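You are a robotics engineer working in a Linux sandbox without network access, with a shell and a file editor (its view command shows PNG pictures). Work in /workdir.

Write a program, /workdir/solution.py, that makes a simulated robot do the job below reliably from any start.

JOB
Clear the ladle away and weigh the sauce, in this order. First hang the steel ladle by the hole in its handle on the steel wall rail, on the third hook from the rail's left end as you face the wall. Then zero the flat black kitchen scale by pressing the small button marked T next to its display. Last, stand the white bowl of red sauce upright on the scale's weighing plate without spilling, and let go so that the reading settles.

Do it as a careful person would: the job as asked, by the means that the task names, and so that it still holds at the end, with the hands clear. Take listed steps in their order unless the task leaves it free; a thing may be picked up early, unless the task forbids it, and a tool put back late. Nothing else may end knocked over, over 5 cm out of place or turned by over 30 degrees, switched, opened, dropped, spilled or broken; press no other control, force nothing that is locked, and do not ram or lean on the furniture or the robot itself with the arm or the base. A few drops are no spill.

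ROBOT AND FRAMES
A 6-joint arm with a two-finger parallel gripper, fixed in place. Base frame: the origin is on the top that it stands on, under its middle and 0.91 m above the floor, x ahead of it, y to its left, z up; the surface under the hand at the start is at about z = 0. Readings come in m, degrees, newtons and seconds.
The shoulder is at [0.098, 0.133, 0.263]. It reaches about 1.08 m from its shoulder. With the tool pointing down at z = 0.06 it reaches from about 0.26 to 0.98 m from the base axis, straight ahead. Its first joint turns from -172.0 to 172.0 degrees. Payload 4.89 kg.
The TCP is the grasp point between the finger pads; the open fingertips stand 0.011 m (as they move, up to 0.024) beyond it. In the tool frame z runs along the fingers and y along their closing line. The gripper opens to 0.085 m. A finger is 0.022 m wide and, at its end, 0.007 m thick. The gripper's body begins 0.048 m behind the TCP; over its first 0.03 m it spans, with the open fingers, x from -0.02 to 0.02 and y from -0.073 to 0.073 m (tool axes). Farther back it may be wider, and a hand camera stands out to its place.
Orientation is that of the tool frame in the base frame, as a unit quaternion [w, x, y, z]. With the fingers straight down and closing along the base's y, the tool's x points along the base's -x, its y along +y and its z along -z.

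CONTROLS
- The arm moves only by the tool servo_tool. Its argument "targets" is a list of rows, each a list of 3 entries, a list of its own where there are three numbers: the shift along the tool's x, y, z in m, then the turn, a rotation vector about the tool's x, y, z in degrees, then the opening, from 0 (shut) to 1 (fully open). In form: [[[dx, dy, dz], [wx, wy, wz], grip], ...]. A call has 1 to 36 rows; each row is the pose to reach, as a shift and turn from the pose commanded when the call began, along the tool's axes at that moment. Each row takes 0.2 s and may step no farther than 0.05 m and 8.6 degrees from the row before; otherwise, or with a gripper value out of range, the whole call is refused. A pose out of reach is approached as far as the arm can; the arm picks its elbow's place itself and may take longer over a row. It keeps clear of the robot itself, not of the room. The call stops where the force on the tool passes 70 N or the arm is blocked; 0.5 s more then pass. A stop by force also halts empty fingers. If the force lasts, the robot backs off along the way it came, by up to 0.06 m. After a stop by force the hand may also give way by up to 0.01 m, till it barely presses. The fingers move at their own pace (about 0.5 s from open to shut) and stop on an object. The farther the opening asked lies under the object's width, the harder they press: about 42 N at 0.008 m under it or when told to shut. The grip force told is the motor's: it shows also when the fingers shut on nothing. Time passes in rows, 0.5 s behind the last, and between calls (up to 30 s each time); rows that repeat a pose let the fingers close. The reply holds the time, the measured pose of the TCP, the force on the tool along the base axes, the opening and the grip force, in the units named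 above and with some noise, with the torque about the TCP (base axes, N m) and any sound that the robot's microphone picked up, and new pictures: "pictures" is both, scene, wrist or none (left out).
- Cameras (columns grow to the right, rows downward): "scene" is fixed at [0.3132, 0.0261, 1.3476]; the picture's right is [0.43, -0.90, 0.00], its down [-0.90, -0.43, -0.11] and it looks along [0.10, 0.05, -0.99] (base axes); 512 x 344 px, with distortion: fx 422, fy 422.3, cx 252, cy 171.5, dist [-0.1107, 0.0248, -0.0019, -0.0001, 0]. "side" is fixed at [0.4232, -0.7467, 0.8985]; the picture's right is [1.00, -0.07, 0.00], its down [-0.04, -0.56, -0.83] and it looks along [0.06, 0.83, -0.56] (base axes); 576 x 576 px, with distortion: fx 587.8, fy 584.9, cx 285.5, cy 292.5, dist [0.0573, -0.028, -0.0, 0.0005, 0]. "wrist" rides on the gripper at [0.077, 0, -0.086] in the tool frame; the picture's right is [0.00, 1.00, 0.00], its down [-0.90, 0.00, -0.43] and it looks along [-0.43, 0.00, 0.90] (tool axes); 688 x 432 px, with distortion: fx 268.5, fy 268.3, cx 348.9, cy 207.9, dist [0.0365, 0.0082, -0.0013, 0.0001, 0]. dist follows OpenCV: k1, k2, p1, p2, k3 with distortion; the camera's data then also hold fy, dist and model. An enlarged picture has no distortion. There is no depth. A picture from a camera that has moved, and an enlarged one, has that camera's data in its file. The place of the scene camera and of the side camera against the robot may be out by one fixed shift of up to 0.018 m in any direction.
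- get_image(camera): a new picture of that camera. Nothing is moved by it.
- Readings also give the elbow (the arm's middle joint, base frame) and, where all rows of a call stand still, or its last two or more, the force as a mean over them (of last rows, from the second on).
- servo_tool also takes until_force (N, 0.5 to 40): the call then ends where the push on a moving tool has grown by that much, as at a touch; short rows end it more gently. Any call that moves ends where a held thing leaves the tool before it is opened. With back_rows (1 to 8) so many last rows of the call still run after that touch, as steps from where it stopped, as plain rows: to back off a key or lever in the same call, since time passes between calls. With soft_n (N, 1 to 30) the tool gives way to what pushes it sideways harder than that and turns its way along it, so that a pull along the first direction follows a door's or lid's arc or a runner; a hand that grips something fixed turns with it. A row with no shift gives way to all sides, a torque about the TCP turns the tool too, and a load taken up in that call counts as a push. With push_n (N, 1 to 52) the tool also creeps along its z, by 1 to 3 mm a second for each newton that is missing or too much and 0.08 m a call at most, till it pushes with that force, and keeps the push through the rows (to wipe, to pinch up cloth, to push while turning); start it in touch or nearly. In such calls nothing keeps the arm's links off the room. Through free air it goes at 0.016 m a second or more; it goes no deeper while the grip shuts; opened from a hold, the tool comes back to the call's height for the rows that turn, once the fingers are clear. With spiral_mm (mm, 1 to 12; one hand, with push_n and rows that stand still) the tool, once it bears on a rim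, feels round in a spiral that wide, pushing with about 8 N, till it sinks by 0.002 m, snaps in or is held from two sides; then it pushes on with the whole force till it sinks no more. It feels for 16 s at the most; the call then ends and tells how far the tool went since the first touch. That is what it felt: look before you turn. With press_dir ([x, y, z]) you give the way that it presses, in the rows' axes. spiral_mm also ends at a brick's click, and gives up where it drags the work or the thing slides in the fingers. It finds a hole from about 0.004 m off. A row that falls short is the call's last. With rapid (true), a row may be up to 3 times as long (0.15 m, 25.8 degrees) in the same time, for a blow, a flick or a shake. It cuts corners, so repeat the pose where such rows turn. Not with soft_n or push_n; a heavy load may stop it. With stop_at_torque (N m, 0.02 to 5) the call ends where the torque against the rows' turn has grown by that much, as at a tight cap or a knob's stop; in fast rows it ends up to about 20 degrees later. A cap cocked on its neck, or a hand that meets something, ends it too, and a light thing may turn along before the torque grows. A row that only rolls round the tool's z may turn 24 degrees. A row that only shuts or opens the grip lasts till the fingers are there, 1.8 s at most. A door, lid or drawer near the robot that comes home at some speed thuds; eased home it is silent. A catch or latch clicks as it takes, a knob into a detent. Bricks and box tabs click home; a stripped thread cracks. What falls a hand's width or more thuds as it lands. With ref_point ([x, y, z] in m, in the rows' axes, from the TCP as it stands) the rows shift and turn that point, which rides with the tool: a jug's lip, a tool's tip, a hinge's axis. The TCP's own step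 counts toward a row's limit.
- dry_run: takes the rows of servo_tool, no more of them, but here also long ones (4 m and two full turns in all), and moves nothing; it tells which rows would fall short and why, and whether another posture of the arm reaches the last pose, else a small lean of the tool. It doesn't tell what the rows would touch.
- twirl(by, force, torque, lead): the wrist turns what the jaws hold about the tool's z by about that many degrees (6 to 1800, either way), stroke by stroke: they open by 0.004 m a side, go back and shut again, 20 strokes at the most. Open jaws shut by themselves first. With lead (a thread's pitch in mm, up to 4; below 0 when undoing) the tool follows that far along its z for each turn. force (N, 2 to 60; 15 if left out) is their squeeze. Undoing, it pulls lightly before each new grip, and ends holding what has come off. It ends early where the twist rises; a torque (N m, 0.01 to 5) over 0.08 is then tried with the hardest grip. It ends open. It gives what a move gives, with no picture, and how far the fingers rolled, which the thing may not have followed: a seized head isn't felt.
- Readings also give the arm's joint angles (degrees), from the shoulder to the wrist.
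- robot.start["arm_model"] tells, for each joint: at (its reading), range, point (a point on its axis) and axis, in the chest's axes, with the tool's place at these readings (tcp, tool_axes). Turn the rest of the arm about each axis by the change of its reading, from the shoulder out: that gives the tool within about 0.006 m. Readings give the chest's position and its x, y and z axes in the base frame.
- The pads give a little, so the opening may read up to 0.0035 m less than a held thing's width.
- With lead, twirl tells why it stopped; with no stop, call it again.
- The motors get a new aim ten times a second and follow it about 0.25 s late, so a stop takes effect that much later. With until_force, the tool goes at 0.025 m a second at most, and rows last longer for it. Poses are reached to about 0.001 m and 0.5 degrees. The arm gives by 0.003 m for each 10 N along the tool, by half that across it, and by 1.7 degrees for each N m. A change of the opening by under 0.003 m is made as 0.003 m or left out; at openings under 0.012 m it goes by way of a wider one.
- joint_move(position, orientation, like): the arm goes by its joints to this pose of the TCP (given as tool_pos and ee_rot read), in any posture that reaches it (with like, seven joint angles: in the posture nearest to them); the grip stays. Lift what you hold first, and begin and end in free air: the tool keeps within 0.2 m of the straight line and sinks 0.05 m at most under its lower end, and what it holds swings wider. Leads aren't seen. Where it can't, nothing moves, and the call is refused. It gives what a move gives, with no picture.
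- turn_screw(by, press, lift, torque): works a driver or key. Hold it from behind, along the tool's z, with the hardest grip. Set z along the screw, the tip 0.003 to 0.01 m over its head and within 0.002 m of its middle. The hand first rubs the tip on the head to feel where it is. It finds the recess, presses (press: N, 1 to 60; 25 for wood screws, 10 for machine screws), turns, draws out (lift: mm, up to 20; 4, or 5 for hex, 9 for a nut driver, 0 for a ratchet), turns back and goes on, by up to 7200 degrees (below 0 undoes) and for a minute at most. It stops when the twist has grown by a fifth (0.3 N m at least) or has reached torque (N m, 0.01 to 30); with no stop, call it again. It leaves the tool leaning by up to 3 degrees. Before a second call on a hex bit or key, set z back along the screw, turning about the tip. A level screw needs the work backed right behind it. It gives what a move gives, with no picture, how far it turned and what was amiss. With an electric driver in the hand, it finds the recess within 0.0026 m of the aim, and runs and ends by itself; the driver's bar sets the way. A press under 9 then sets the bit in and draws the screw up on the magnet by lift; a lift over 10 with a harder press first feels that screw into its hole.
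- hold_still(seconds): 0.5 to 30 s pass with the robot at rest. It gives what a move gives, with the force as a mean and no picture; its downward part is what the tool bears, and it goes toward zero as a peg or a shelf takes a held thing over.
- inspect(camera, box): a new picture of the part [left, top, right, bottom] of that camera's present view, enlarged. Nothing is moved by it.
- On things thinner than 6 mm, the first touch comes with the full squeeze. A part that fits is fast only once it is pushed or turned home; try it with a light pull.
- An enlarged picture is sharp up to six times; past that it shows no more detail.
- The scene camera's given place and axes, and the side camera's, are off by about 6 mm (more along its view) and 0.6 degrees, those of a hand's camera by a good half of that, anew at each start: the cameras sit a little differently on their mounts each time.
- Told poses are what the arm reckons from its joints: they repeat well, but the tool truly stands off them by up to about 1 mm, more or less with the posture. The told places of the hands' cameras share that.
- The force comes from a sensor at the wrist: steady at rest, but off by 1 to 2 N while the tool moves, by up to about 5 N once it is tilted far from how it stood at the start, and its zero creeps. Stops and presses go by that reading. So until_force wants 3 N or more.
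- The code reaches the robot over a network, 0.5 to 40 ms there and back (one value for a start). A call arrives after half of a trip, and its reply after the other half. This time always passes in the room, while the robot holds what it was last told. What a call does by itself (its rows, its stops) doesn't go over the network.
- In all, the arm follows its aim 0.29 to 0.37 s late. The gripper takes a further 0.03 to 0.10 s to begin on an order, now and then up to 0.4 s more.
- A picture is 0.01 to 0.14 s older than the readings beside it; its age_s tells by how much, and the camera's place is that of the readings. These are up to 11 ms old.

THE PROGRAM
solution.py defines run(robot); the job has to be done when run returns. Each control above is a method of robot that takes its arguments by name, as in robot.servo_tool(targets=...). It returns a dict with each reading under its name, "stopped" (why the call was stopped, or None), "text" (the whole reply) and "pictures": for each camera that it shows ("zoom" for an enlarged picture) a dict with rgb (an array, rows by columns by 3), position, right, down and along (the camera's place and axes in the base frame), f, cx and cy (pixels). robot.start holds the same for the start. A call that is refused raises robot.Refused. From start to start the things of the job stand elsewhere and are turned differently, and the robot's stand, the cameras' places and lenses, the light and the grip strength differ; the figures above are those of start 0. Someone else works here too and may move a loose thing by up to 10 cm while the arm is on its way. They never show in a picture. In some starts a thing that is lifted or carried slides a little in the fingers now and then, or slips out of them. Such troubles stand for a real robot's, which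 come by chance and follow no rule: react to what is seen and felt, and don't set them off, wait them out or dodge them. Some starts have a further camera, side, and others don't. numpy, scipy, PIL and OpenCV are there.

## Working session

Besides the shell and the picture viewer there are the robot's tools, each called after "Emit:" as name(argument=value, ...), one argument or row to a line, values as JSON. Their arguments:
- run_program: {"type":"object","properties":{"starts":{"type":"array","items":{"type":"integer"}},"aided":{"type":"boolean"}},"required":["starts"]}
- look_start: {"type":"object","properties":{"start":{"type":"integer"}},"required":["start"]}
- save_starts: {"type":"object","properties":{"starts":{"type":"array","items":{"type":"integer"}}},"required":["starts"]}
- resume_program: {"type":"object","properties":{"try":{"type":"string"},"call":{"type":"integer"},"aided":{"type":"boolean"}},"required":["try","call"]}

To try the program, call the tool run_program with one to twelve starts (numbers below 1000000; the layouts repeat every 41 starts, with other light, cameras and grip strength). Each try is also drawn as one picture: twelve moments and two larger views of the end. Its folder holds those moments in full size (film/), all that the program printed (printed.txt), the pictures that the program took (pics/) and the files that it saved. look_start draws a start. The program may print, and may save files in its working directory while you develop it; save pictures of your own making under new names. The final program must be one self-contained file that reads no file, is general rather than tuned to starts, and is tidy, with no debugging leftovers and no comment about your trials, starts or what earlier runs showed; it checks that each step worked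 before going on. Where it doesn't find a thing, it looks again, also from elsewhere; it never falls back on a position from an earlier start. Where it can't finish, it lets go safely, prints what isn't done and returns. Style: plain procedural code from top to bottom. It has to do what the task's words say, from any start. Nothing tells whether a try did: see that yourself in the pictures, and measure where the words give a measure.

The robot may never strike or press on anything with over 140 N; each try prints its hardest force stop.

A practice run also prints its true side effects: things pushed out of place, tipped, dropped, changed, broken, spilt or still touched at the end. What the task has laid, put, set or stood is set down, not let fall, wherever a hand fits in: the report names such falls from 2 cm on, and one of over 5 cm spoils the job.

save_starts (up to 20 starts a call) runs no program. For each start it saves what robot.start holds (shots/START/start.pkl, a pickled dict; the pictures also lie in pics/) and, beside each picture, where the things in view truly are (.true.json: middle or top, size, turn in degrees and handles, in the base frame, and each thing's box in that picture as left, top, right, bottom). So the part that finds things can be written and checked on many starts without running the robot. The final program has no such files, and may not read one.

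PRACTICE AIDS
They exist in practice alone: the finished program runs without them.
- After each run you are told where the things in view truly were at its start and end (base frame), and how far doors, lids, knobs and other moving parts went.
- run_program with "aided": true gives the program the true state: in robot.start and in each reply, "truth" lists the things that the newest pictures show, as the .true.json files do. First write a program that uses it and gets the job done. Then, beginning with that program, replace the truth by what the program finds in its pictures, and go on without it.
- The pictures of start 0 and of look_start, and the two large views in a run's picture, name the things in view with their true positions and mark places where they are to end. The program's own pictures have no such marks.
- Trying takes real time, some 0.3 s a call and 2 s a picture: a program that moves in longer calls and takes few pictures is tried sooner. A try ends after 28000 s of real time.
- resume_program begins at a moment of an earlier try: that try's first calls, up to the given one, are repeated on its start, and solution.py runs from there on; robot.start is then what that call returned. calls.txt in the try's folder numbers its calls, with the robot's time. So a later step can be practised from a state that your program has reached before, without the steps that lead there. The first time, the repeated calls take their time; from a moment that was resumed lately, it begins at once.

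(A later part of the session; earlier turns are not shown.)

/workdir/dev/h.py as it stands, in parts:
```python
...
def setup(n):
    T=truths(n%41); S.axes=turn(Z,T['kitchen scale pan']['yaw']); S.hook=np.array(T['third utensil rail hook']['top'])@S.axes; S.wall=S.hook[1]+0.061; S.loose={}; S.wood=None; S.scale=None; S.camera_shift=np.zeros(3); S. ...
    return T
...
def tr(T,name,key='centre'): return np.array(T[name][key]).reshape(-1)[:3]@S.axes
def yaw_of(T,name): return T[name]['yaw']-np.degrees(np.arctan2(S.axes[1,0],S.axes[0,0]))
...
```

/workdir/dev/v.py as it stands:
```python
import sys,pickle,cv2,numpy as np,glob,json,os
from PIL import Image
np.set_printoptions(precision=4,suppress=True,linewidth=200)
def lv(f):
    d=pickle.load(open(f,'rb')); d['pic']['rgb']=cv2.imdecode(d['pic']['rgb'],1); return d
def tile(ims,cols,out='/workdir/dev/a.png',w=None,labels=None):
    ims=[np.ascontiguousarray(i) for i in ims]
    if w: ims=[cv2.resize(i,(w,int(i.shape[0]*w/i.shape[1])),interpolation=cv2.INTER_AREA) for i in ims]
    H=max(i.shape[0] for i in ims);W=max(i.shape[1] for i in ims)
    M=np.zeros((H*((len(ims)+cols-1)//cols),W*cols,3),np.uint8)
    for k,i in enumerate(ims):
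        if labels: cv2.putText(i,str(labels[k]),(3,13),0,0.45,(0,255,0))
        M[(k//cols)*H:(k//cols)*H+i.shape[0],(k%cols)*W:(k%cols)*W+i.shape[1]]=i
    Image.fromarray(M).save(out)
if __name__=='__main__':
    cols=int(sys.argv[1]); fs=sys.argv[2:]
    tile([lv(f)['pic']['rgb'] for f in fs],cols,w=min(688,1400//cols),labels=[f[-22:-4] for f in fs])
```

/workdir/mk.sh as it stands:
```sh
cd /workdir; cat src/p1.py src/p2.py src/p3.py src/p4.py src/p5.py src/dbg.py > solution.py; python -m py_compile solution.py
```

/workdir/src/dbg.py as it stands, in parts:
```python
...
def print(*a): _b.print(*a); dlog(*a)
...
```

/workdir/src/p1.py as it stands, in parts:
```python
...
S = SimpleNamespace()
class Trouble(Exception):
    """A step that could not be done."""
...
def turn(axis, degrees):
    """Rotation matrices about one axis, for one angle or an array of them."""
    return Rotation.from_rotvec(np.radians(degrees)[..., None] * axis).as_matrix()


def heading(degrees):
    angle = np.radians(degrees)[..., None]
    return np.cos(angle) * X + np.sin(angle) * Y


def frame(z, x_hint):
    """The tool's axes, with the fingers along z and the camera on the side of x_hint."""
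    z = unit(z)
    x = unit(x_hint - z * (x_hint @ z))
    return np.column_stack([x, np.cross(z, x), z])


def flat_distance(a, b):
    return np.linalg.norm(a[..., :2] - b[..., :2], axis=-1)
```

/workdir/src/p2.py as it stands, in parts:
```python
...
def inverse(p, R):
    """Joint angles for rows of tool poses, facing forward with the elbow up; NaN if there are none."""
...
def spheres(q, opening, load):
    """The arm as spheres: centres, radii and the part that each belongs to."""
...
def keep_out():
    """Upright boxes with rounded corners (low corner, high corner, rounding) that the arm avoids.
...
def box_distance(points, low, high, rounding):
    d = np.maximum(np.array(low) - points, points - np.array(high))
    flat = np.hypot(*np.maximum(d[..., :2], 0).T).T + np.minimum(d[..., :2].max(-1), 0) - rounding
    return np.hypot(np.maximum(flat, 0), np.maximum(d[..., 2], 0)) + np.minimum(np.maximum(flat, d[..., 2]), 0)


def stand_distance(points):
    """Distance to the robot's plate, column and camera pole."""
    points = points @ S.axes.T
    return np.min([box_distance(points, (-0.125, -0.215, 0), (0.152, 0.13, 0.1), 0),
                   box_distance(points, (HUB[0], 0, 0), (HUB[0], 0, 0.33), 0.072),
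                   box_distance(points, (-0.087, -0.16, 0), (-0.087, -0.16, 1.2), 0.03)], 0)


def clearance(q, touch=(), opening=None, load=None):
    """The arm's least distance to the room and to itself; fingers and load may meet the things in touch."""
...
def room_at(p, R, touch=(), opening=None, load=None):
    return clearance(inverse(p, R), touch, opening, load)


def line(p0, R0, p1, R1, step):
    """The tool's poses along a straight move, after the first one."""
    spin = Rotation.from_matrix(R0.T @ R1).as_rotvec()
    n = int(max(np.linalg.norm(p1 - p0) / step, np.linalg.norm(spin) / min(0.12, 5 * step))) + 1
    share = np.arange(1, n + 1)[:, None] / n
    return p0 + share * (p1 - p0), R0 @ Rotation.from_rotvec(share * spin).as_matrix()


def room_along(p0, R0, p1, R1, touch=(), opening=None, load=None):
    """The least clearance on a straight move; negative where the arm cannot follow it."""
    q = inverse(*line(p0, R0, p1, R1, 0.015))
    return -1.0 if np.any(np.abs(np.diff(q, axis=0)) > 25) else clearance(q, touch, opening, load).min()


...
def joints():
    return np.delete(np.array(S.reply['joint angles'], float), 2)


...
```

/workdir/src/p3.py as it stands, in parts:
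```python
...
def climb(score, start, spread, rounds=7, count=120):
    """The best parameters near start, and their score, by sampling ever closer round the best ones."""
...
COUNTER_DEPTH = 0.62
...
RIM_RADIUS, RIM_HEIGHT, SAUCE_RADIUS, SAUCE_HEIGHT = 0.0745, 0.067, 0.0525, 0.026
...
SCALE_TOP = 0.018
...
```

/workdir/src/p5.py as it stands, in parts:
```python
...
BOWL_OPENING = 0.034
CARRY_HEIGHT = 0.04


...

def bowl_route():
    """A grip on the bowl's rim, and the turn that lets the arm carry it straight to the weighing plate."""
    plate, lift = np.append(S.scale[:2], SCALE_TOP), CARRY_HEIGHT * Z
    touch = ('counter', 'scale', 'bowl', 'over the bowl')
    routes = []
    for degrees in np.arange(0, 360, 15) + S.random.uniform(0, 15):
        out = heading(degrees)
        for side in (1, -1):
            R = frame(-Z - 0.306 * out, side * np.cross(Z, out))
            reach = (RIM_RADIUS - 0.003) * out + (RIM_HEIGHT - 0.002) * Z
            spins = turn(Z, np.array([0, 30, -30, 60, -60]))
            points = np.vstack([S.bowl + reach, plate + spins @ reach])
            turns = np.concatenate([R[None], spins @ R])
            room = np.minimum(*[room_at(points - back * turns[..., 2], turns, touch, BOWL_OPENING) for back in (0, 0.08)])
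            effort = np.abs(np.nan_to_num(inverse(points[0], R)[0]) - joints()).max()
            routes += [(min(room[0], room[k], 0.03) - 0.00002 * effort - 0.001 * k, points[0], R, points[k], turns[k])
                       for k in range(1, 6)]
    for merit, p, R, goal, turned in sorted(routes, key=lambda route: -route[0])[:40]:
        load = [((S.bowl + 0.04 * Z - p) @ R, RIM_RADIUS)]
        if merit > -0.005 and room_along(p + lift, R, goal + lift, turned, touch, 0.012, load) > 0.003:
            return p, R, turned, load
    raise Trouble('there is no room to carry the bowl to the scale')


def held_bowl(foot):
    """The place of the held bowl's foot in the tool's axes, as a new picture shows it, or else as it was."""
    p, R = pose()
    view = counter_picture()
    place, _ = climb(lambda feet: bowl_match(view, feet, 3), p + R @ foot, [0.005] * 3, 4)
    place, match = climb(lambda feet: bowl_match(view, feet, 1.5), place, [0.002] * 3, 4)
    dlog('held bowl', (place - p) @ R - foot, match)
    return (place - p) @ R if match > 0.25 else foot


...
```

View /workdir/runs/020_start46/film.png

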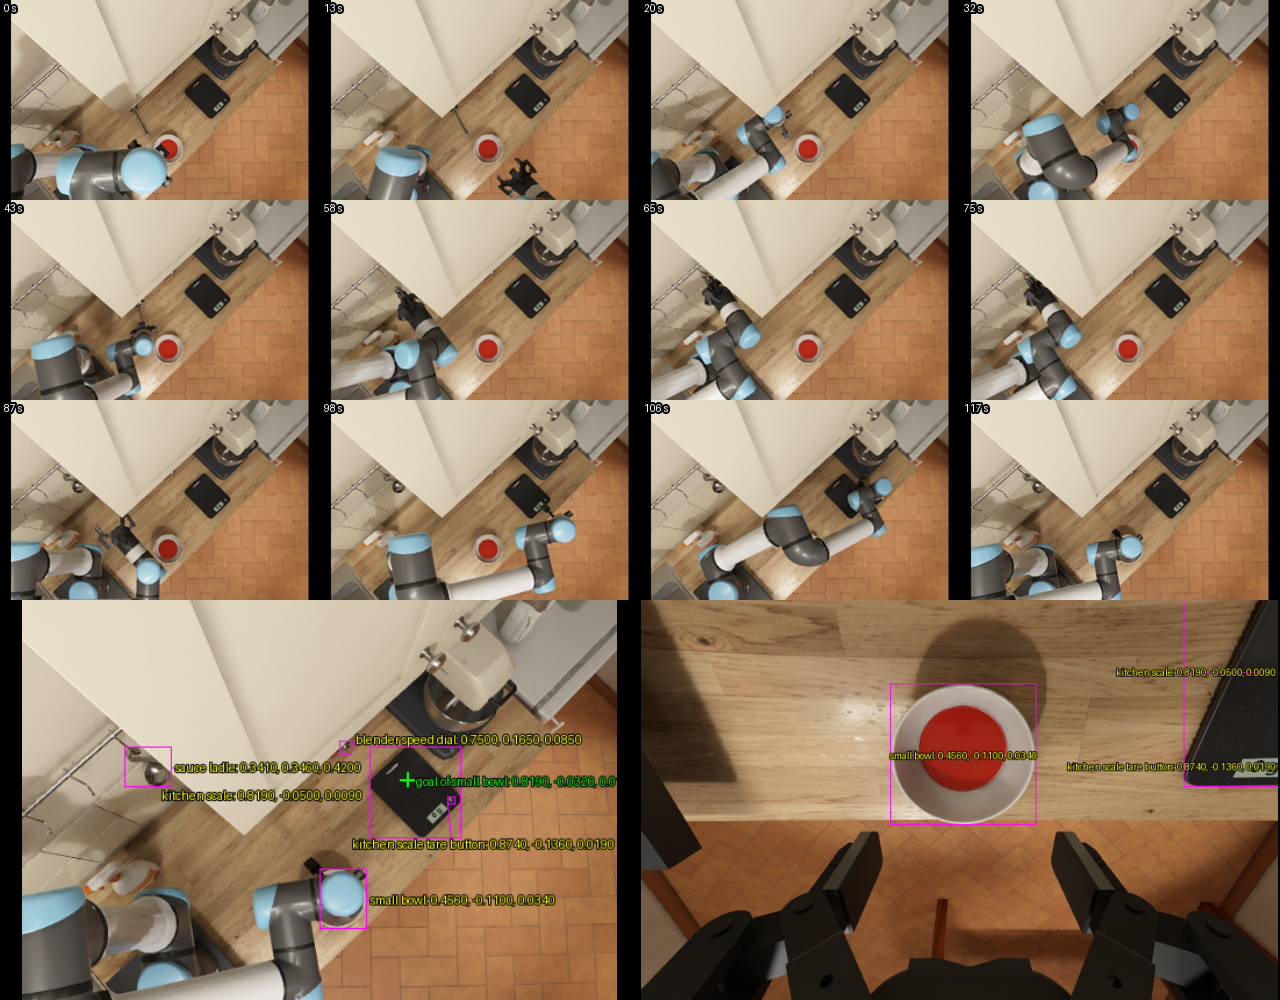

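```bash
cd /workdir && sed -n '/pic 4/,/pic 14/p' runs/020_start46/log.txt | cut -c1-190
cat > dev/t20.py <<'E'
from h import *
def dlog(*a): pass
def restore(f):
    d=pickle.load(open(f,'rb')); vars(S).update(d['S']); S.reply=d['r']; return d
if __name__=='__main__':
    d=restore('/workdir/runs/020_start46/v16.pkl')
    plate, lift = np.append(S.scale[:2], SCALE_TOP), CARRY_HEIGHT * Z
    touch = ('counter', 'scale', 'bowl', 'over the bowl')
    for deg in range(0,360,45):
        out=heading(deg)
        for side in (1,-1):
            R = frame(-Z - 0.306 * out, side * np.cross(Z, out))
            reach = (RIM_RADIUS - 0.003) * out + (RIM_HEIGHT - 0.002) * Z
            p=S.bowl+reach; g=plate+reach
            load = [((S.bowl + 0.04 * Z - p) @ R, RIM_RADIUS)]
            print(deg,side,room_at(p,R,touch,BOWL_OPENING),room_at(g,R,touch,BOWL_OPENING),room_along(p+lift,R,g+lift,R,touch,0.012,load))
E
cd dev && python t20.py
```

```text
  pic 4 find_ladle>look_at>counter_picture
ladle [ 0.4395  0.0718 74.678   1.1642] 0.6482691499550258
grip room False 0.045678916883678054
  servo t=20 [0.44  0.084 0.183] [ -8  -3   0 136 132  90 -83] w 0.04 F [0.3, -0.3, 0.2]  
  joint t=22 [0.439 0.072 0.087] [-10  12   0 142 153  90 -84] w 0.04 F [-0.1, -0.2, 0.1]  
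  servo t=25 [0.44  0.071 0.027] [-10  24   0 143 167  90 -84] w 0.04 F [-0.4, 0.2, 0.4]  
  servo t=26 [0.44  0.071 0.027] [-10  24   0 143 167  90 -84] w 0.0164 F [-0.6, 0.1, 0.1]  
  servo t=30 [0.455 0.075 0.038] [-14  28   0 123 122  82 -76] w 0.0164 F [-1.1, -0.9, -2.7]  
  hold_ t=31 [0.455 0.075 0.038] [-14  28   0 123 122  82 -76] w 0.0164 F [-1.3, -0.6, -2.6]  
  servo t=32 [0.456 0.076 0.033] [-14  29   0 122 123  82 -76] w 0.0164 F [-0.9, -0.2, -2.8]  
  servo t=33 [0.456 0.076 0.033] [-14  29   0 122 122  82 -76] w 0.0396 F [-1.4, -0.3, -2.1]  
  servo t=35 [0.486 0.058 0.094] [-15  24   0 116 111  82 -77] w 0.0396 F [-1.4, -0.2, -1.6]  
  servo t=37 [0.486 0.058 0.094] [-15  24   0 116 111  82 -77] w 0.0852 F [-1.4, -0.3, -1.9]  
  joint t=38 [0.459 0.087 0.18 ] [ -7   0   0 133 133  90 -67] w 0.0852 F [-0.5, -0.2, -0.6]  
  pic 5 find_ladle>look_at>counter_picture
ladle [ 0.448   0.0754 58.4168 39.7617] 0.6030088966000984
grip room True 0.023332116172537262
  servo t=41 [0.459 0.087 0.18 ] [ -7   0   0 133 133  90 -67] w 0.0404 F [-0.2, -0.4, -0.7]  
  joint t=43 [0.435 0.054 0.086] [-27  10   0 151 163  70 -85] w 0.0404 F [-1.6, 0.5, 0.8]  
  servo t=46 [0.445 0.071 0.03 ] [-23  27   0 150 180  70 -81] w 0.0404 F [-1.7, -0.1, 1.1]  
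  servo t=48 [0.445 0.071 0.029] [-23  27   0 150 180  70 -81] w 0.0036 F [-1.6, -0.3, 0.9]  
  servo t=50 [0.444 0.071 0.079] [-23  13   0 150 166  70 -81] w 0.0036 F [-1.7, 0.4, -0.8]  
  pic 6 hang_ladle
curl [ 0.0515  0.0134  0.0031 15.7832 12.2282] 0.5262112952457402 [ 0.058  -0.3012 -0.4568]
  servo t=52 [0.445 0.07  0.129] [-23   2   0 147 152  70 -81] w 0.0036 F [-1.4, 0.5, -0.2]  
hang room [0.0186 0.0161 0.0164 0.01   0.0089 0.0054 0.0088]
  servo t=58 [0.348 0.247 0.492] [-26 -30   0 119  34  27  19] w 0.0036 F [-5.6, -1.3, -1.6]  
hang room [0.0186 0.0161 0.0164 0.01   0.0089 0.0054 0.0088]
  servo t=60 [0.347 0.277 0.492] [-20 -31   0 121  44  22  30] w 0.0036 F [-5.5, -1.5, -1.2]  
  hold_ t=61 [0.347 0.276 0.492] [-20 -31   0 121  44  22  30] w 0.0036 F [-5.4, -1.5, -1.2]  
  pic 7 hang_ladle>bring_to_hook
hook [ 0.0006 -0.0005  0.0004] 0.4108804822723075
curl [ 0.0526  0.0147 -0.0015 17.2376 12.7884] 0.6065059774058416 [ 0.     -0.0489  0.0292]
hang room [0.016  0.0162 0.0137 0.0116 0.0111 0.006  0.011 ]
  servo t=64 [0.348 0.324 0.49 ] [ -9 -33   0 128  77  17  58] w 0.0036 F [-5.2, -2.2, -1.0]  
  hold_ t=66 [0.348 0.324 0.49 ] [ -9 -33   0 128  77  17  58] w 0.0036 F [-5.2, -2.6, -0.9]  
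  pic 8 hang_ladle>bring_to_hook
hook [-0.0002  0.0002 -0.0003] 0.38060108190961456
curl [ 0.0525  0.0134 -0.0013 19.3191 12.1236] 0.6271662713906788 [-0.001  -0.0003  0.0266]
hang room [0.0175 0.0135 0.0153 0.0116 0.0115 0.006  0.0115]
  servo t=67 [0.348 0.324 0.49 ] [ -9 -33   0 128  78  17  59] w 0.0036 F [-5.6, -1.0, -1.1] stopped in row 2: the force on the tool changed by as much as was asked; the commanded pose now l
  hold_ t=68 [0.348 0.324 0.49 ] [ -9 -33   0 128  78  17  59] w 0.0036 F [-5.7, -1.0, -1.3]  
  pic 9 hang_ladle>bring_to_hook
hook [ 0.      0.0004 -0.0003] 0.3779408814678839
curl [ 0.0525  0.014  -0.0011 19.4381 12.2727] 0.6211642834571048 [-0.0002  0.0002  0.0262]
hang room [0.0178 0.0141 0.0156 0.0123 0.0122 0.006  0.0122]
  servo t=70 [0.348 0.324 0.475] [ -9 -33   0 130  80  18  59] w 0.0036 F [-5.7, -1.1, -1.4] stopped in row 5: the force on the tool changed by as much as was asked; the commanded pose now l
  hold_ t=71 [0.348 0.324 0.475] [ -9 -33   0 130  80  18  59] w 0.0036 F [-5.6, -1.2, -1.2]  
  pic 10 hang_ladle>bring_to_hook
hook [-0.0001  0.0001 -0.0002] 0.3036892815242173
curl [ 0.0525  0.0142 -0.0024 18.7357 13.0812] 0.49085483929142376 [ 0.0005 -0.0009  0.0117]
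hang room [0.0161 0.0149 0.0138 0.0121 0.012  0.006  0.012 ]
  servo t=73 [0.348 0.324 0.475] [ -9 -33   0 130  80  18  59] w 0.0036 F [-5.2, -2.2, -1.4] stopped in row 2: the force on the tool changed by as much as was asked; the commanded pose now l
  hold_ t=74 [0.348 0.324 0.475] [ -9 -33   0 130  80  18  59] w 0.0036 F [-4.8, -1.4, -1.5]  
  pic 11 hang_ladle>bring_to_hook
hook [-0.0001  0.0001 -0.0003] 0.2988605900330006
curl [ 0.0524  0.0141 -0.0023 18.1626 12.8903] 0.488095462029559 [ 0.0003 -0.0008  0.0116]
hang room [0.0158 0.015  0.0135 0.0115 0.0114 0.006  0.0113]
  servo t=76 [0.348 0.324 0.474] [ -9 -33   0 130  80  18  59] w 0.0036 F [-5.1, -0.7, -1.8] stopped in row 2: the force on the tool changed by as much as was asked; the commanded pose now l
  hold_ t=76 [0.348 0.324 0.474] [ -9 -33   0 130  80  18  59] w 0.0036 F [-5.4, -0.8, -2.0]  
  pic 12 hang_ladle>bring_to_hook
hook [-0.0003  0.0004 -0.0009] 0.2861120277063381
curl [ 0.0525  0.0142 -0.0016 16.8984 12.785 ] 0.47502195095048916 [ 0.0001 -0.0004  0.0102]
hang room [0.0156 0.016  0.0134 0.011  0.0103 0.006  0.0102]
  servo t=78 [0.348 0.324 0.47 ] [ -9 -33   0 130  81  18  59] w 0.0036 F [-5.6, -1.9, -1.4] stopped in row 3: the force on the tool changed by as much as was asked; the commanded pose now l
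  hold_ t=79 [0.348 0.324 0.47 ] [ -9 -33   0 130  81  17  59] w 0.0036 F [-5.7, -2.3, -1.4]  
  pic 13 hang_ladle>bring_to_hook
hook [-0.      0.0004 -0.0008] 0.25445545795543995
curl [ 0.0522  0.0145 -0.0016 17.532  13.4827] 0.452890060812122 [ 0.     -0.0002  0.0064]
  servo t=82 [0.348 0.324 0.47 ] [ -9 -33   0 130  81  17  59] w 0.0341 F [-5.5, -0.9, -0.3]  
  servo t=83 [0.343 0.258 0.49 ] [-24 -32   0 120  39  26  25] w 0.0341 F [-5.2, -0.7, -0.8]  
  servo t=85 [0.343 0.258 0.49 ] [-24 -32   0 120  39  26  25] w 0.0852 F [-5.1, -0.5, -0.6]  
  joint t=86 [0.35  0.138 0.436] [-46 -12   0 123  21  45   0] w 0.0852 F [-6.2, -1.3, -0.9]  
  hold_ t=89 [0.35  0.138 0.436] [-46 -12   0 123  21  45   0] w 0.0852 F [-6.3, -1.1, -0.9]  
  pic 14 hang_ladle>ladle_hangs
0 1 [0.0233] [-0.0591] -0.05647223192983587
0 -1 [0.0233] [-0.0591] -0.05647223192983587
45 1 [0.0533] [-0.017] -0.023933974071506846
45 -1 [0.0533] [-0.017] -0.023933974071506846
90 1 [0.0524] [-0.0005] -0.01635263033873286
90 -1 [0.0524] [-1.] -1.0
135 1 [0.045] [-0.0194] -0.0028955944445122617
135 -1 [0.045] [-0.0194] -0.0028955944445122617
180 1 [-1.] [-0.0238] 8.001594586026783e-05
180 -1 [-1.] [-0.0238] 8.001594586026783e-05
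225 1 [0.0514] [-0.028] -1.0
225 -1 [0.0514] [-0.028] -0.023881074736680066
270 1 [0.0525] [0.0193] -0.015238838397513256
270 -1 [0.0525] [0.0193] -0.015238838397513256
315 1 [0.0388] [-0.0085] -0.0237409824515169
315 -1 [0.0388] [0.0096] -0.0237409824515169
```

```bash
cd /workdir/dev && cat >> t20.py <<'E'
def why(q,touch=(),opening=None,load=None):
    q=np.atleast_2d(q)
    if np.isnan(q).any(): return 'unreachable'
    opening = S.reply['width'] if opening is None else opening
    centres, radii, parts = spheres(q, opening, S.load if load is None else load)
    outer = np.isin(parts, ('wrist', 'hand', 'finger', 'load'))
    res=[]
    g=np.where(parts != 'shoulder', stand_distance(centres) - radii + 0.03 * ~outer, 1); res.append((g.min(),'stand',parts[g.min(0).argmin()]))
    for name, box in keep_out().items():
        exempt = np.isin(parts, ('finger', 'load', 'hand' if name in ('ladle', 'bowl') else '')) & (name in touch)
        exempt |= (parts != 'load') & (name == 'over the bowl')
        exempt |= np.isin(parts, ('shoulder', 'upper arm')) & (name == 'bottles')
        g=np.where(exempt, 1, box_distance(centres, *box) - radii); res.append((g.min(),name,parts[g.min(0).argmin()]))
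    res.append((clearance(q,touch,opening,load).min()+1e-9,'self',''))
    a=min(res); return '%.3f %s/%s'%a
if __name__=='__main__':
    for deg in range(0,360,45):
        out=heading(deg)
        for side in (1,-1):
            R = frame(-Z - 0.306 * out, side * np.cross(Z, out))
            reach = (RIM_RADIUS - 0.003) * out + (RIM_HEIGHT - 0.002) * Z
            p=S.bowl+reach; g=plate+reach
            load = [((S.bowl + 0.04 * Z - p) @ R, RIM_RADIUS)]
            print(deg,side,why(inverse(g,R),touch,BOWL_OPENING),'|',why(inverse(*line(p+lift,R,g+lift,R,0.015)),touch,0.012,load),inverse(g,R).round())
E
python t20.py | tail -16; cat room.py | head -30
```

```text
0 1 -0.059 mixer/wrist | -0.056 mixer/wrist [[-11.  73.  23.  80.  93.  80.]]
0 -1 -0.059 mixer/wrist | -0.056 mixer/wrist [[ -11.   73.   23.   80.   93. -100.]]
45 1 -0.017 mixer/wrist | -0.024 cupboard/elbow [[ -4.  63.  44.  96. 103.  42.]]
45 -1 -0.017 mixer/wrist | -0.024 cupboard/elbow [[  -4.   63.   44.   96.  103. -138.]]
90 1 -0.000 blender/wrist | -0.016 cupboard/elbow [[ -2.  51.  73. 124. 107.  -2.]]
90 -1 unreachable | unreachable [[nan nan nan nan nan nan]]
135 1 -0.019 cupboard/elbow | -0.003 cupboard/elbow [[ -6.  42.  95. 150. 101. -52.]]
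135 -1 -0.019 cupboard/elbow | -0.003 cupboard/elbow [[ -6.  42.  95. 150. 101. 128.]]
180 1 -0.024 cupboard/elbow | 0.000 cupboard/elbow [[ -15.   39.  103.  158.   86. -105.]]
180 -1 -0.024 cupboard/elbow | 0.000 cupboard/elbow [[-15.  39. 103. 158.  86.  75.]]
225 1 -0.028 cupboard/elbow | unreachable [[ -23.   42.   94.  142.   74. -157.]]
225 -1 -0.028 cupboard/elbow | -0.024 cupboard/elbow [[-23.  42.  94. 142.  74.  23.]]
270 1 0.019 cupboard/elbow | -0.015 cupboard/elbow [[-23.  51.  70. 114.  74. 156.]]
270 -1 0.019 cupboard/elbow | -0.015 cupboard/elbow [[-23.  51.  70. 114.  74. -24.]]
315 1 -0.009 mixer/hand | -0.024 cupboard/elbow [[-18.  65.  40.  90.  82. 116.]]
315 -1 0.010 mixer/hand | -0.024 cupboard/elbow [[-18.  65.  40.  90.  82. -64.]]
import sys; sys.path.insert(0,'/workdir/dev')
from geo import *
import glob,time
def truths(s):
    T={}
    for f in glob.glob(f'/workdir/shots/{s}/pics/*.true.json'):
        for t in json.load(open(f))['things']: T[t['name']]=t
    return T
def true_room(s):
    T=truths(s); th=np.radians(T['kitchen scale pan']['yaw']); H=np.array(T['third utensil rail hook']['top']); return th,H
def find_counter(pics):
    res=0.005; half=1.1; n=int(2*half/res)
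    votes=np.zeros((720,n*2))
    for pic in pics:
        im=ortho(pic,-half,half,-half,half,res).astype(np.float32)
        ok=cv2.erode((im.max(2)>35).astype(np.uint8),np.ones((7,7)))>0
        im=cv2.GaussianBlur(im,(0,0),1.2)+4
        red=np.log(im[...,0]/im[...,2])
        gx=-cv2.Sobel(red,cv2.CV_32F,1,0)/8; gy=cv2.Sobel(red,cv2.CV_32F,0,1)/8
        g=np.hypot(gx,gy); i,j=np.nonzero(ok&(g>0.02))
        x=-half+j*res;y=half-i*res; w=np.minimum(g[i,j],0.06)/0.06
        a=np.round(np.degrees(np.arctan2(gy[i,j],gx[i,j]))*2).astype(int)
        for k in range(-24,25):
            b=(a+k)%720; an=np.radians(b/2)
            np.add.at(votes,(b,np.round((x*np.cos(an)+y*np.sin(an))/res).astype(int)+n),w)
    votes=cv2.GaussianBlur(votes,(0,0),sigmaX=1.2,sigmaY=0.5)
    D=int(round(0.62/res))
    front=np.roll(votes,D,1)
    sc=np.sqrt(votes)+np.sqrt(front); sc[:,:n+20]=0; sc[:,n+D:]=0
    b,c=np.unravel_index(sc.argmax(),sc.shape)
```

```bash
cd /workdir/dev && cat sim.py; cat > t21.py <<'E'
from h import *
for n in range(41):
    T=setup(n)
    g=lambda k,key='centre': tr(T,k,key)[:2].round(2) if k in T else None
    print(n,'hook',S.hook[:2].round(2),'rot %.0f'%T['kitchen scale pan']['yaw'],'ladle',g('sauce ladle'),'%.0f'%yaw_of(T,'sauce ladle') if 'sauce ladle' in T else '','bowl',g('small bowl'),'scale',g('kitchen scale pan','top'))
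E
python t21.py
```

```text
"""kinematic stand-in for checking the planner offline"""
import sys; sys.path.insert(0,'/workdir/dev')
from room import truths, load
import numpy as np, time
from scipy.spatial.transform import Rotation
class Fake:
    class Refused(Exception): pass
    def __init__(s,n,G):
        s.start=load(f'/workdir/shots/{n}/start.pkl'); s.start['truth']=list(truths(n).values()); s.G=G; s.r=dict(s.start); s.calls=0; s.sweep=0
    def put(s,q):
        G=s.G; a=G['forward'](q); A=G['S'].axes; x,y,z,w=Rotation.from_matrix(A@a.R[0]).as_quat()
        s.sweep+=np.abs(np.delete(s.r['joint angles'],2)-q)[:5].max()
        s.r=dict(s.r,tool_pos=A@a.p[0],ee_rot=[w,x,y,z],stopped=None); s.r['joint angles']=np.insert(q,2,0); s.calls+=1; return s.r
    def joint_move(s,position,orientation,like): return s.put(np.delete(like,2))
    def servo_tool(s,targets,**k):
        p,R=s.G['pose'](); d,w,g=targets[-1]; q=s.G['inverse'](p+R@d,R@Rotation.from_rotvec(w,degrees=True).as_matrix())[0]
        assert not np.isnan(q[0]); s.r['width']=g*0.085; return s.put(q)
    def get_image(s,camera): return s.r
    def hold_still(s,seconds): return s.r
if __name__=='__main__':
    G={}; exec(''.join(open('/workdir/src/'+f).read() for f in ('p1.py','p2.py','e8.py')),G)
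    G['print']=lambda *a: print(*[np.round(x,3) if isinstance(x,(list,np.ndarray)) else x for x in a],end=' | ')
    for n in range(41):
        f=Fake(n,G); t=time.time(); print(n,end=': '); G['run'](f); print(f.calls,round(f.sweep),round(time.time()-t,1))
0 hook [0.4  0.29] rot 0 ladle [0.3  0.25] -149 bowl [ 0.34 -0.05] scale [ 0.75 -0.02]
1 hook [0.4  0.29] rot 0 ladle [0.56 0.08] -114 bowl [ 0.59 -0.2 ] scale [ 0.88 -0.08]
2 hook [0.4  0.24] rot 0 ladle [0.49 0.09] 75 bowl [ 0.52 -0.13] scale [ 0.75 -0.07]
3 hook [0.4  0.29] rot 0 ladle [0.53 0.18] 93 bowl [ 0.42 -0.18] scale [ 0.72 -0.08]
4 hook [0.4  0.29] rot 0 ladle [0.54 0.14] -113 bowl [ 0.45 -0.17] scale [ 0.7  -0.08]
5 hook [0.35 0.34] rot 0 ladle [0.45 0.11] 75 bowl [ 0.46 -0.11] scale [ 0.82 -0.03]
6 hook [0.4  0.34] rot 0 ladle [0.36 0.16] -138 bowl [ 0.33 -0.13] scale [ 0.71 -0.03]
7 hook [0.4  0.29] rot 0 ladle [0.4  0.16] 86 bowl [ 0.36 -0.14] scale [ 0.78 -0.08]
8 hook [0.4  0.29] rot 0 ladle [0.44 0.21] -158 bowl [ 0.44 -0.15] scale [ 0.81 -0.08]
9 hook [0.4  0.29] rot 0 ladle [0.43 0.15] -139 bowl [ 0.57 -0.07] scale [ 0.81 -0.08]
10 hook [0.4  0.34] rot 0 ladle [0.31 0.24] -76 bowl [ 0.44 -0.01] scale [0.75 0.04]
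11 hook [0.4  0.34] rot 0 ladle [0.47 0.12] 36 bowl [ 0.43 -0.13] scale [ 0.68 -0.03]
12 hook [0.4  0.39] rot 0 ladle [0.25 0.08] -73 bowl [0.44 0.06] scale [0.69 0.02]
13 hook [0.4  0.29] rot 0 ladle [ 0.42 -0.04] -66 bowl [ 0.61 -0.11] scale [ 0.8  -0.08]
14 hook [0.4  0.29] rot 0 ladle [0.43 0.09] 128 bowl [ 0.44 -0.13] scale [ 0.69 -0.08]
15 hook [0.4  0.29] rot 0 ladle [0.4  0.11] 32 bowl [ 0.51 -0.11] scale [ 0.86 -0.08]
16 hook [0.4  0.39] rot 0 ladle [0.34 0.06] -100 bowl [ 0.49 -0.04] scale [0.69 0.02]
17 hook [0.4  0.34] rot 0 ladle [0.5  0.14] 48 bowl [ 0.43 -0.08] scale [ 0.81 -0.03]
18 hook [0.4  0.34] rot 0 ladle [0.52 0.32] -32 bowl [ 0.61 -0.14] scale [ 0.84 -0.03]
19 hook [0.4  0.29] rot 0 ladle [ 0.52 -0.09] 73 bowl [ 0.36 -0.21] scale [ 0.7  -0.08]
20 hook [0.4  0.34] rot 0 ladle [0.52 0.18] 18 bowl [ 0.36 -0.06] scale [ 0.7  -0.03]
21 hook [0.4  0.29] rot 0 ladle [0.38 0.1 ] -171 bowl [ 0.4  -0.18] scale [ 0.65 -0.08]
22 hook [0.4  0.29] rot 0 ladle [0.55 0.03] 22 bowl [ 0.48 -0.17] scale [ 0.8  -0.08]
23 hook [0.35 0.34] rot 0 ladle [ 0.6  -0.03] -93 bowl [ 0.39 -0.09] scale [ 0.8  -0.03]
24 hook [0.4  0.34] rot 0 ladle [0.46 0.24] -7 bowl [ 0.47 -0.11] scale [0.75 0.02]
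25 hook [0.35 0.29] rot 0 ladle [0.25 0.23] 0 bowl [ 0.32 -0.18] scale [ 0.67 -0.08]
26 hook [0.35 0.29] rot 0 ladle [0.36 0.13] -64 bowl [ 0.43 -0.09] scale [ 0.7  -0.03]
27 hook [0.35 0.34] rot -45 ladle [0.26 0.28] 197 bowl [ 0.42 -0.02] scale [0.7  0.05]
28 hook [0.35 0.29] rot 0 ladle [0.33 0.06] -42 bowl [ 0.36 -0.2 ] scale [ 0.75 -0.08]
29 hook [0.4  0.29] rot 0 ladle [0.43 0.14] -87 bowl [ 0.43 -0.08] scale [ 0.83 -0.08]
30 hook [0.4  0.34] rot 0 ladle [0.58 0.12] 142 bowl [ 0.45 -0.14] scale [ 0.75 -0.11]
31 hook [0.35 0.34] rot 0 ladle [0.53 0.32] 27 bowl [ 0.46 -0.07] scale [0.7  0.03]
32 hook [0.35 0.44] rot -45 ladle [0.44 0.26] -128 bowl [0.51 0.04] scale [ 0.7  -0.01]
33 hook [0.4  0.29] rot -45 ladle [0.43 0.21] 37 bowl [ 0.35 -0.06] scale [ 0.68 -0.08]
34 hook [0.35 0.34] rot 0 ladle [0.55 0.27] 81 bowl [ 0.4  -0.08] scale [ 0.78 -0.03]
35 hook [0.4  0.34] rot 0 ladle [0.45 0.1 ] 99 bowl [ 0.33 -0.14] scale [ 0.71 -0.03]
36 hook [0.4  0.29] rot 0 ladle [0.53 0.08] 167 bowl [ 0.56 -0.1 ] scale [ 0.78 -0.08]
37 hook [0.4  0.34] rot 0 ladle [0.61 0.13] -107 bowl [ 0.66 -0.14] scale [ 0.87 -0.03]
38 hook [0.35 0.44] rot -45 ladle [0.35 0.28] 212 bowl [0.45 0.05] scale [0.7  0.14]
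39 hook [0.4  0.29] rot 0 ladle [0.48 0.  ] 119 bowl [ 0.3  -0.06] scale [ 0.7  -0.08]
40 hook [0.4  0.29] rot 0 ladle [0.35 0.1 ] 1 bowl [ 0.35 -0.03] scale [ 0.71 -0.08]
```

```bash
cd /workdir/dev && cat > t22.py <<'E'
from t20 import *
touch = ('counter', 'scale', 'bowl', 'over the bowl')
def tool(feet,spins,side):
    R0=frame(-Z - 0.306 * X, side * Y); T=turn(Z,spins)
    return feet+T@((RIM_RADIUS - 0.003) * X + (RIM_HEIGHT - 0.002) * Z), T@R0
for n in range(41):
    T=setup(n); S.reply={'width':0.012}
    if 'small bowl' not in T: continue
    b=tr(T,'small bowl')*(1,1,0); s=tr(T,'kitchen scale pan','top')
    sp=np.arange(0,360,15.)
    def room(f,side):
        p,R=tool(f,sp,side); return np.min([room_at(p-k*R[...,2],R,touch,BOWL_OPENING,[]) for k in (0,0.08)]+[room_at(p+0.04*Z,R,touch,0.012,[])],0)
    a=np.maximum(room(b,1),room(b,-1)); c=np.maximum(room(s,1),room(s,-1))
    best=-1
    for side in (1,-1):
      for i in np.nonzero(room(b,side)>0)[0]:
        for j in np.nonzero(room(s,side)>0)[0]:
            d=(sp[j]-sp[i]+180)%360-180
            if abs(d)>91 or min(a[i],c[j])<best: continue
            t=np.linspace(0,1,20)
            p,R=tool((b+t[:,None]*(s-b))*(1,1,0)+0.04*Z,sp[i]+t*d,side)
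            best=max(best,min(room_at(p,R,touch,0.012,[]).min(),a[i],c[j]))
    print(n,'pick %.3f'%a.max(),(a>0.005).sum(),'place %.3f'%c.max(),sp[c>0.005][[0,-1]] if (c>0.005).any() else None,(c>0.005).sum(),'direct %.3f'%best)
E
python t22.py
```

```text
0 pick 0.051 14 place 0.053 [  0. 345.] 14 direct 0.050
1 pick 0.055 21 place 0.053 [120. 285.] 6 direct 0.010
2 pick 0.054 24 place 0.053 [  0. 345.] 14 direct 0.052
3 pick 0.053 19 place 0.053 [  0. 345.] 19 direct 0.052
4 pick 0.053 22 place 0.053 [ 30. 270.] 16 direct 0.052
5 pick 0.052 21 place 0.028 [ 60. 300.] 3 direct -0.012
6 pick 0.051 15 place 0.053 [  0. 300.] 20 direct 0.051
7 pick 0.051 16 place 0.046 [  0. 345.] 16 direct 0.036
8 pick 0.053 20 place 0.056 [ 30. 315.] 12 direct 0.026
9 pick 0.053 24 place 0.052 [ 45. 315.] 11 direct 0.024
10 pick 0.052 18 place 0.053 [  0. 345.] 15 direct 0.051
11 pick 0.052 19 place 0.053 [ 15. 300.] 20 direct 0.052
12 pick 0.052 18 place 0.054 [  0. 345.] 24 direct 0.052
13 pick 0.054 21 place 0.058 [ 15. 345.] 16 direct 0.031
14 pick 0.053 19 place 0.054 [ 30. 270.] 16 direct 0.052
15 pick 0.054 24 place 0.066 [120. 300.] 8 direct 0.010
16 pick 0.053 22 place 0.054 [  0. 345.] 24 direct 0.053
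17 pick 0.052 18 place 0.057 [ 30. 330.] 18 direct 0.035
18 pick 0.056 22 place 0.051 [ 60. 300.] 13 direct 0.021
19 pick 0.052 17 place 0.053 [ 30. 270.] 16 direct 0.052
20 pick 0.051 15 place 0.053 [  0. 300.] 20 direct 0.051
21 pick 0.052 19 place 0.053 [ 30. 300.] 19 direct 0.052
22 pick 0.054 24 place 0.063 [ 30. 330.] 14 direct 0.029
23 pick 0.051 16 place 0.031 [ 60. 315.] 4 direct -0.015
24 pick 0.053 21 place 0.053 [  0. 345.] 17 direct 0.052
25 pick 0.051 15 place 0.036 [ 90. 225.] 10 direct 0.036
26 pick 0.052 18 place 0.034 [120. 225.] 8 direct 0.034
27 pick 0.052 18 place 0.050 [135. 240.] 8 direct 0.050
28 pick 0.052 17 place 0.027 [ 30. 330.] 3 direct 0.002
29 pick 0.052 18 place 0.059 [ 45. 300.] 10 direct 0.016
30 pick 0.053 20 place 0.046 [  0. 345.] 24 direct 0.046
31 pick 0.052 20 place 0.046 [120. 225.] 8 direct 0.046
32 pick 0.053 24 place 0.054 [  0. 345.] 19 direct 0.053
33 pick 0.051 13 place 0.053 [  0. 345.] 24 direct 0.051
34 pick 0.052 17 place 0.031 [ 45. 330.] 4 direct -0.018
35 pick 0.051 15 place 0.053 [  0. 345.] 21 direct 0.051
36 pick 0.054 24 place 0.043 [  0. 345.] 16 direct 0.037
37 pick 0.056 20 place 0.057 [ 60. 300.] 10 direct 0.030
38 pick 0.053 20 place 0.053 [  0. 270.] 12 direct 0.052
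39 pick 0.050 12 place 0.053 [ 30. 270.] 16 direct 0.050
40 pick 0.051 14 place 0.053 [  0. 345.] 19 direct 0.050
```

```bash
cd /workdir && python - <<'E'
s=open('src/p5.py').read()
a=s.index('def bowl_route():'); b=s.index('def held_bowl(')
s=s[:a]+'''def bowl_routes(shapes, side, count):
    """Tool poses that carry the bowl by its rim to the weighing plate, for rows of route shapes.

    A shape is the heading of the grip from the bowl's middle, its change by the end, its swing
    halfway, and the detour towards the counter's front. The camera is on `side` of the grip.
    """
    start, change, sway, detour = np.atleast_2d(shapes).T[..., None]
    share = np.linspace(0, 1, count)
    bulge = 4 * share * (1 - share)
    feet = np.column_stack([np.linspace(S.bowl[:2], S.scale[:2], count), np.full(count, CARRY_HEIGHT)])
    feet = feet - (detour * bulge)[..., None] * Y
    feet[..., 1] = np.maximum(feet[..., 1], min(S.bowl[1], S.scale[1], S.wall - COUNTER_DEPTH + 0.05))
    spins = turn(Z, np.ravel(start + change * share + sway * bulge)).reshape(-1, count, 3, 3)
    return feet + spins @ RIM_GRIP, spins @ frame(-Z - 0.306 * X, side * Y)


def best_bowl_route():
    """The poses of the route that keeps the arm clearest of the room with the least turning."""
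    def merit(shapes, side):
        p, R = bowl_routes(shapes, side, 11)
        ends = p[:, [0, -1]] + np.outer([S.bowl[2] - CARRY_HEIGHT, SCALE_TOP - CARRY_HEIGHT], Z)
        q = inverse(np.hstack([p, ends, ends - 0.08 * R[:, [0, -1], :, 2]]).reshape(-1, 3), R[:, [*range(11), 0, -1, 0, -1]])
        room = clearance(q, ('counter', 'scale', 'bowl'), BOWL_OPENING).reshape(len(p), -1).min(1)
        q = np.nan_to_num(q).reshape(len(p), -1, 6)
        room[np.abs(np.diff(q[:, :11], axis=1)).max((1, 2)) > 40] = -1
        return np.minimum(room, 0.03) - np.abs(shapes) @ (0, 2e-5, 4e-5, 0.04) - 1e-5 * np.abs(q[:, 0] - joints()).max(1)

    fits = []
    for side in (1, -1):
        shapes = S.random.uniform((0, -60, -30, 0), (360, 60, 30, 0.08), (300, 4))
        fits.append((*climb(lambda rows: merit(rows, side), shapes[merit(shapes, side).argmax()], (15, 25, 15, 0.03), 5, 80), side))
    shape, best, side = max(fits, key=lambda fit: fit[1])
    dlog('route', shape, best, side)
    if best < -0.003:
        raise Trouble('there is no room to carry the bowl to the scale')
    way = flat_distance(S.bowl, S.scale) + 2 * abs(shape[3]) + 0.003 * (abs(shape[1]) + 4 * abs(shape[2]))
    return [poses[0] for poses in bowl_routes(shape, side, int(way / 0.015) + 3)]


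'''+s[b:]
s=s.replace("CARRY_HEIGHT = 0.04\n","CARRY_HEIGHT = 0.035\nRIM_GRIP = np.array([RIM_RADIUS - 0.003, 0, RIM_HEIGHT - 0.002])\n")
open('src/p5.py','w').write(s)
E
cd dev; cat > t22.py <<'E'
from t20 import *
import h
h.dlog=lambda *a: print(*a,end=' ')
for n in range(41):
    T=setup(n); S.reply={'width':0.012,'joint angles':[-30,0,0,120,120,90,57]}
    S.bowl=tr(T,'small bowl')*(1,1,0); S.scale=tr(T,'kitchen scale pan','top')*(1,1,0)
    t=time.time()
    try: p,R=best_bowl_route(); print(n,len(p),'%.3f'%room_at(p,R,('counter',)).min(),'%.1f s'%(time.time()-t))
    except Trouble as e: print(n,e)
E
python t22.py
```

```text
Traceback (most recent call last):
  File "/workdir/dev/t22.py", line 8, in <module>
    try: p,R=best_bowl_route(); print(n,len(p),'%.3f'%room_at(p,R,('counter',)).min(),'%.1f s'%(time.time()-t))
             ~~~~~~~~~~~~~~~^^
  File "p5", line 430, in best_bowl_route
  File "p5", line 421, in merit
ValueError: operands could not be broadcast together with shapes (300,2,3) (2,300,3) 
```

```bash
cd /workdir && python - <<'E'
s=open('src/p5.py').read()
s=s.replace('''        ends = p[:, [0, -1]] + np.outer([S.bowl[2] - CARRY_HEIGHT, SCALE_TOP - CARRY_HEIGHT], Z)
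        q = inverse(np.hstack([p, ends, ends - 0.08 * R[:, [0, -1], :, 2]]).reshape(-1, 3), R[:, [*range(11), 0, -1, 0, -1]])
''','''        ends, turns = p[:, ::10] + np.outer([S.bowl[2] - CARRY_HEIGHT, SCALE_TOP - CARRY_HEIGHT], Z), R[:, ::10]
        q = inverse(np.hstack([p, ends, ends - 0.08 * turns[..., 2]]).reshape(-1, 3), np.hstack([R, turns, turns]))
''')
open('src/p5.py','w').write(s)
E
cd dev; sed -i 's/^h.dlog=/dlog=h.dlog=/' t22.py; python t22.py
```

```text
route [249.4218 -18.2436  -2.6698   0.0005] 0.028486286707420917 -1 0 35 0.041 2.3 s
route [280.9292  -2.7065  -0.8871   0.0489] 0.02727648311187908 1 1 31 0.030 2.2 s
route [201.976    0.5363   0.3279  -0.0013] 0.029512617006288246 -1 2 19 0.051 2.4 s
route [202.4991  -2.4782   0.4687  -0.    ] 0.029332357270686425 -1 3 24 0.050 2.3 s
route [122.7446  -0.2402  -0.7767  -0.    ] 0.029372335996839923 -1 4 21 0.051 2.3 s
route [293.1056  -0.8459   2.2785   0.0946] 0.024865542213206884 -1 5 42 0.031 2.3 s
route [257.3197  -0.8599  -0.3559  -0.0001] 0.029324597828047926 1 6 29 0.040 2.3 s
route [219.8159 -28.8742  -0.5384   0.0018] 0.028484892640062737 -1 7 37 0.041 2.2 s
route [128.0652  26.0903  -0.456   -0.0009] 0.025043171836250513 -1 8 33 0.036 2.2 s
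route [156.3743  -0.1543   1.3498   0.0005] 0.02310733662976059 -1 9 20 0.034 1.9 s
route [223.4086   1.84     0.0715   0.0005] 0.02935368664813598 -1 10 24 0.046 1.7 s
route [202.5725  -3.5852   0.9246   0.0001] 0.029347380548946665 -1 11 22 0.050 1.7 s
route [99.5498 -0.8064 -0.4074  0.0008] 0.029373776863408564 1 12 20 0.051 1.9 s
route [151.4284  -0.9452   0.0288   0.0003] 0.02943679192328937 -1 13 15 0.042 1.9 s
route [197.696   -0.6814   1.4881  -0.001 ] 0.029415446199019642 -1 14 21 0.046 1.9 s
route [270.3145   9.5383  -0.2427   0.112 ] 0.024545289944970388 1 15 43 0.031 2.0 s
route [99.1985  0.8172 -0.0408  0.0008] 0.02923419486459581 1 16 17 0.051 2.2 s
route [122.5153   8.8262  -2.4857  -0.0002] 0.028641036500539528 -1 17 32 0.040 2.2 s
route [286.7409   2.4337  -0.4137   0.0253] 0.028237768148574992 1 18 24 0.030 2.2 s
route [201.0937   0.477    0.0817  -0.001 ] 0.029223238607416126 -1 19 27 0.050 2.2 s
route [96.3872  3.9064  0.0946 -0.0005] 0.029161350261872197 1 20 26 0.031 2.2 s
route [194.3792  -1.212    0.913    0.0004] 0.029379207852361557 -1 21 21 0.045 2.2 s
route [157.1051  -1.0911   0.1195   0.0003] 0.029091726871829437 -1 22 25 0.040 2.2 s
route [282.1064  24.3074   3.9457   0.1277] 0.02302422193425798 -1 23 55 0.030 2.2 s
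route [202.183    1.4119   0.1156   0.0002] 0.02952304282025433 -1 24 23 0.051 2.2 s
route [214.4608 -26.8973   0.2628  -0.0014] 0.028479936362062426 -1 25 33 0.046 2.2 s
route [104.3662  28.9392  -0.2198   0.    ] 0.0285376635004952 1 26 27 0.043 2.1 s
route [243.9399 -32.853   -0.2852  -0.0006] 0.02846147953817858 -1 27 29 0.044 2.2 s
route [199.7964 -45.5809   0.3112   0.0009] 0.0001364527633286143 -1 28 39 0.014 1.9 s
route [116.4439  36.0575   0.1542  -0.001 ] 0.014581822535295408 1 29 37 0.024 1.9 s
route [294.831   -0.997    0.0224   0.0004] 0.029445291245504684 1 30 23 0.031 2.0 s
route [138.0488  12.272    0.3333   0.0022] 0.02904360247096464 -1 31 23 0.036 2.0 s
route [204.5239   0.2393  -0.7107   0.0001] 0.029477902878160822 -1 32 16 0.051 1.8 s
route [264.433   -4.6929  -0.3611  -0.0015] 0.028707589520267286 -1 33 26 0.031 2.1 s
route [275.8495  43.9681   2.3479   0.1573] 0.021587683035147943 -1 34 59 0.030 2.0 s
route [257.0019  -0.2363   0.328   -0.0011] 0.029306123927074917 1 35 30 0.039 2.2 s
route [151.4833   0.7934   0.1863  -0.0003] 0.0293968353481182 -1 36 18 0.049 2.1 s
route [285.1872  -2.2489   3.2856   0.0033] 0.028974707424829285 1 37 22 0.030 2.1 s
route [224.2442   0.188   -0.7534  -0.0006] 0.029379060348308412 -1 38 21 0.050 2.2 s
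route [256.071   -9.3692  -1.4165  -0.0005] 0.028580118287190717 -1 39 32 0.041 2.3 s
route [251.0163 -10.0857  -2.7897  -0.0004] 0.02865623901273855 -1 40 31 0.041 2.3 s
```

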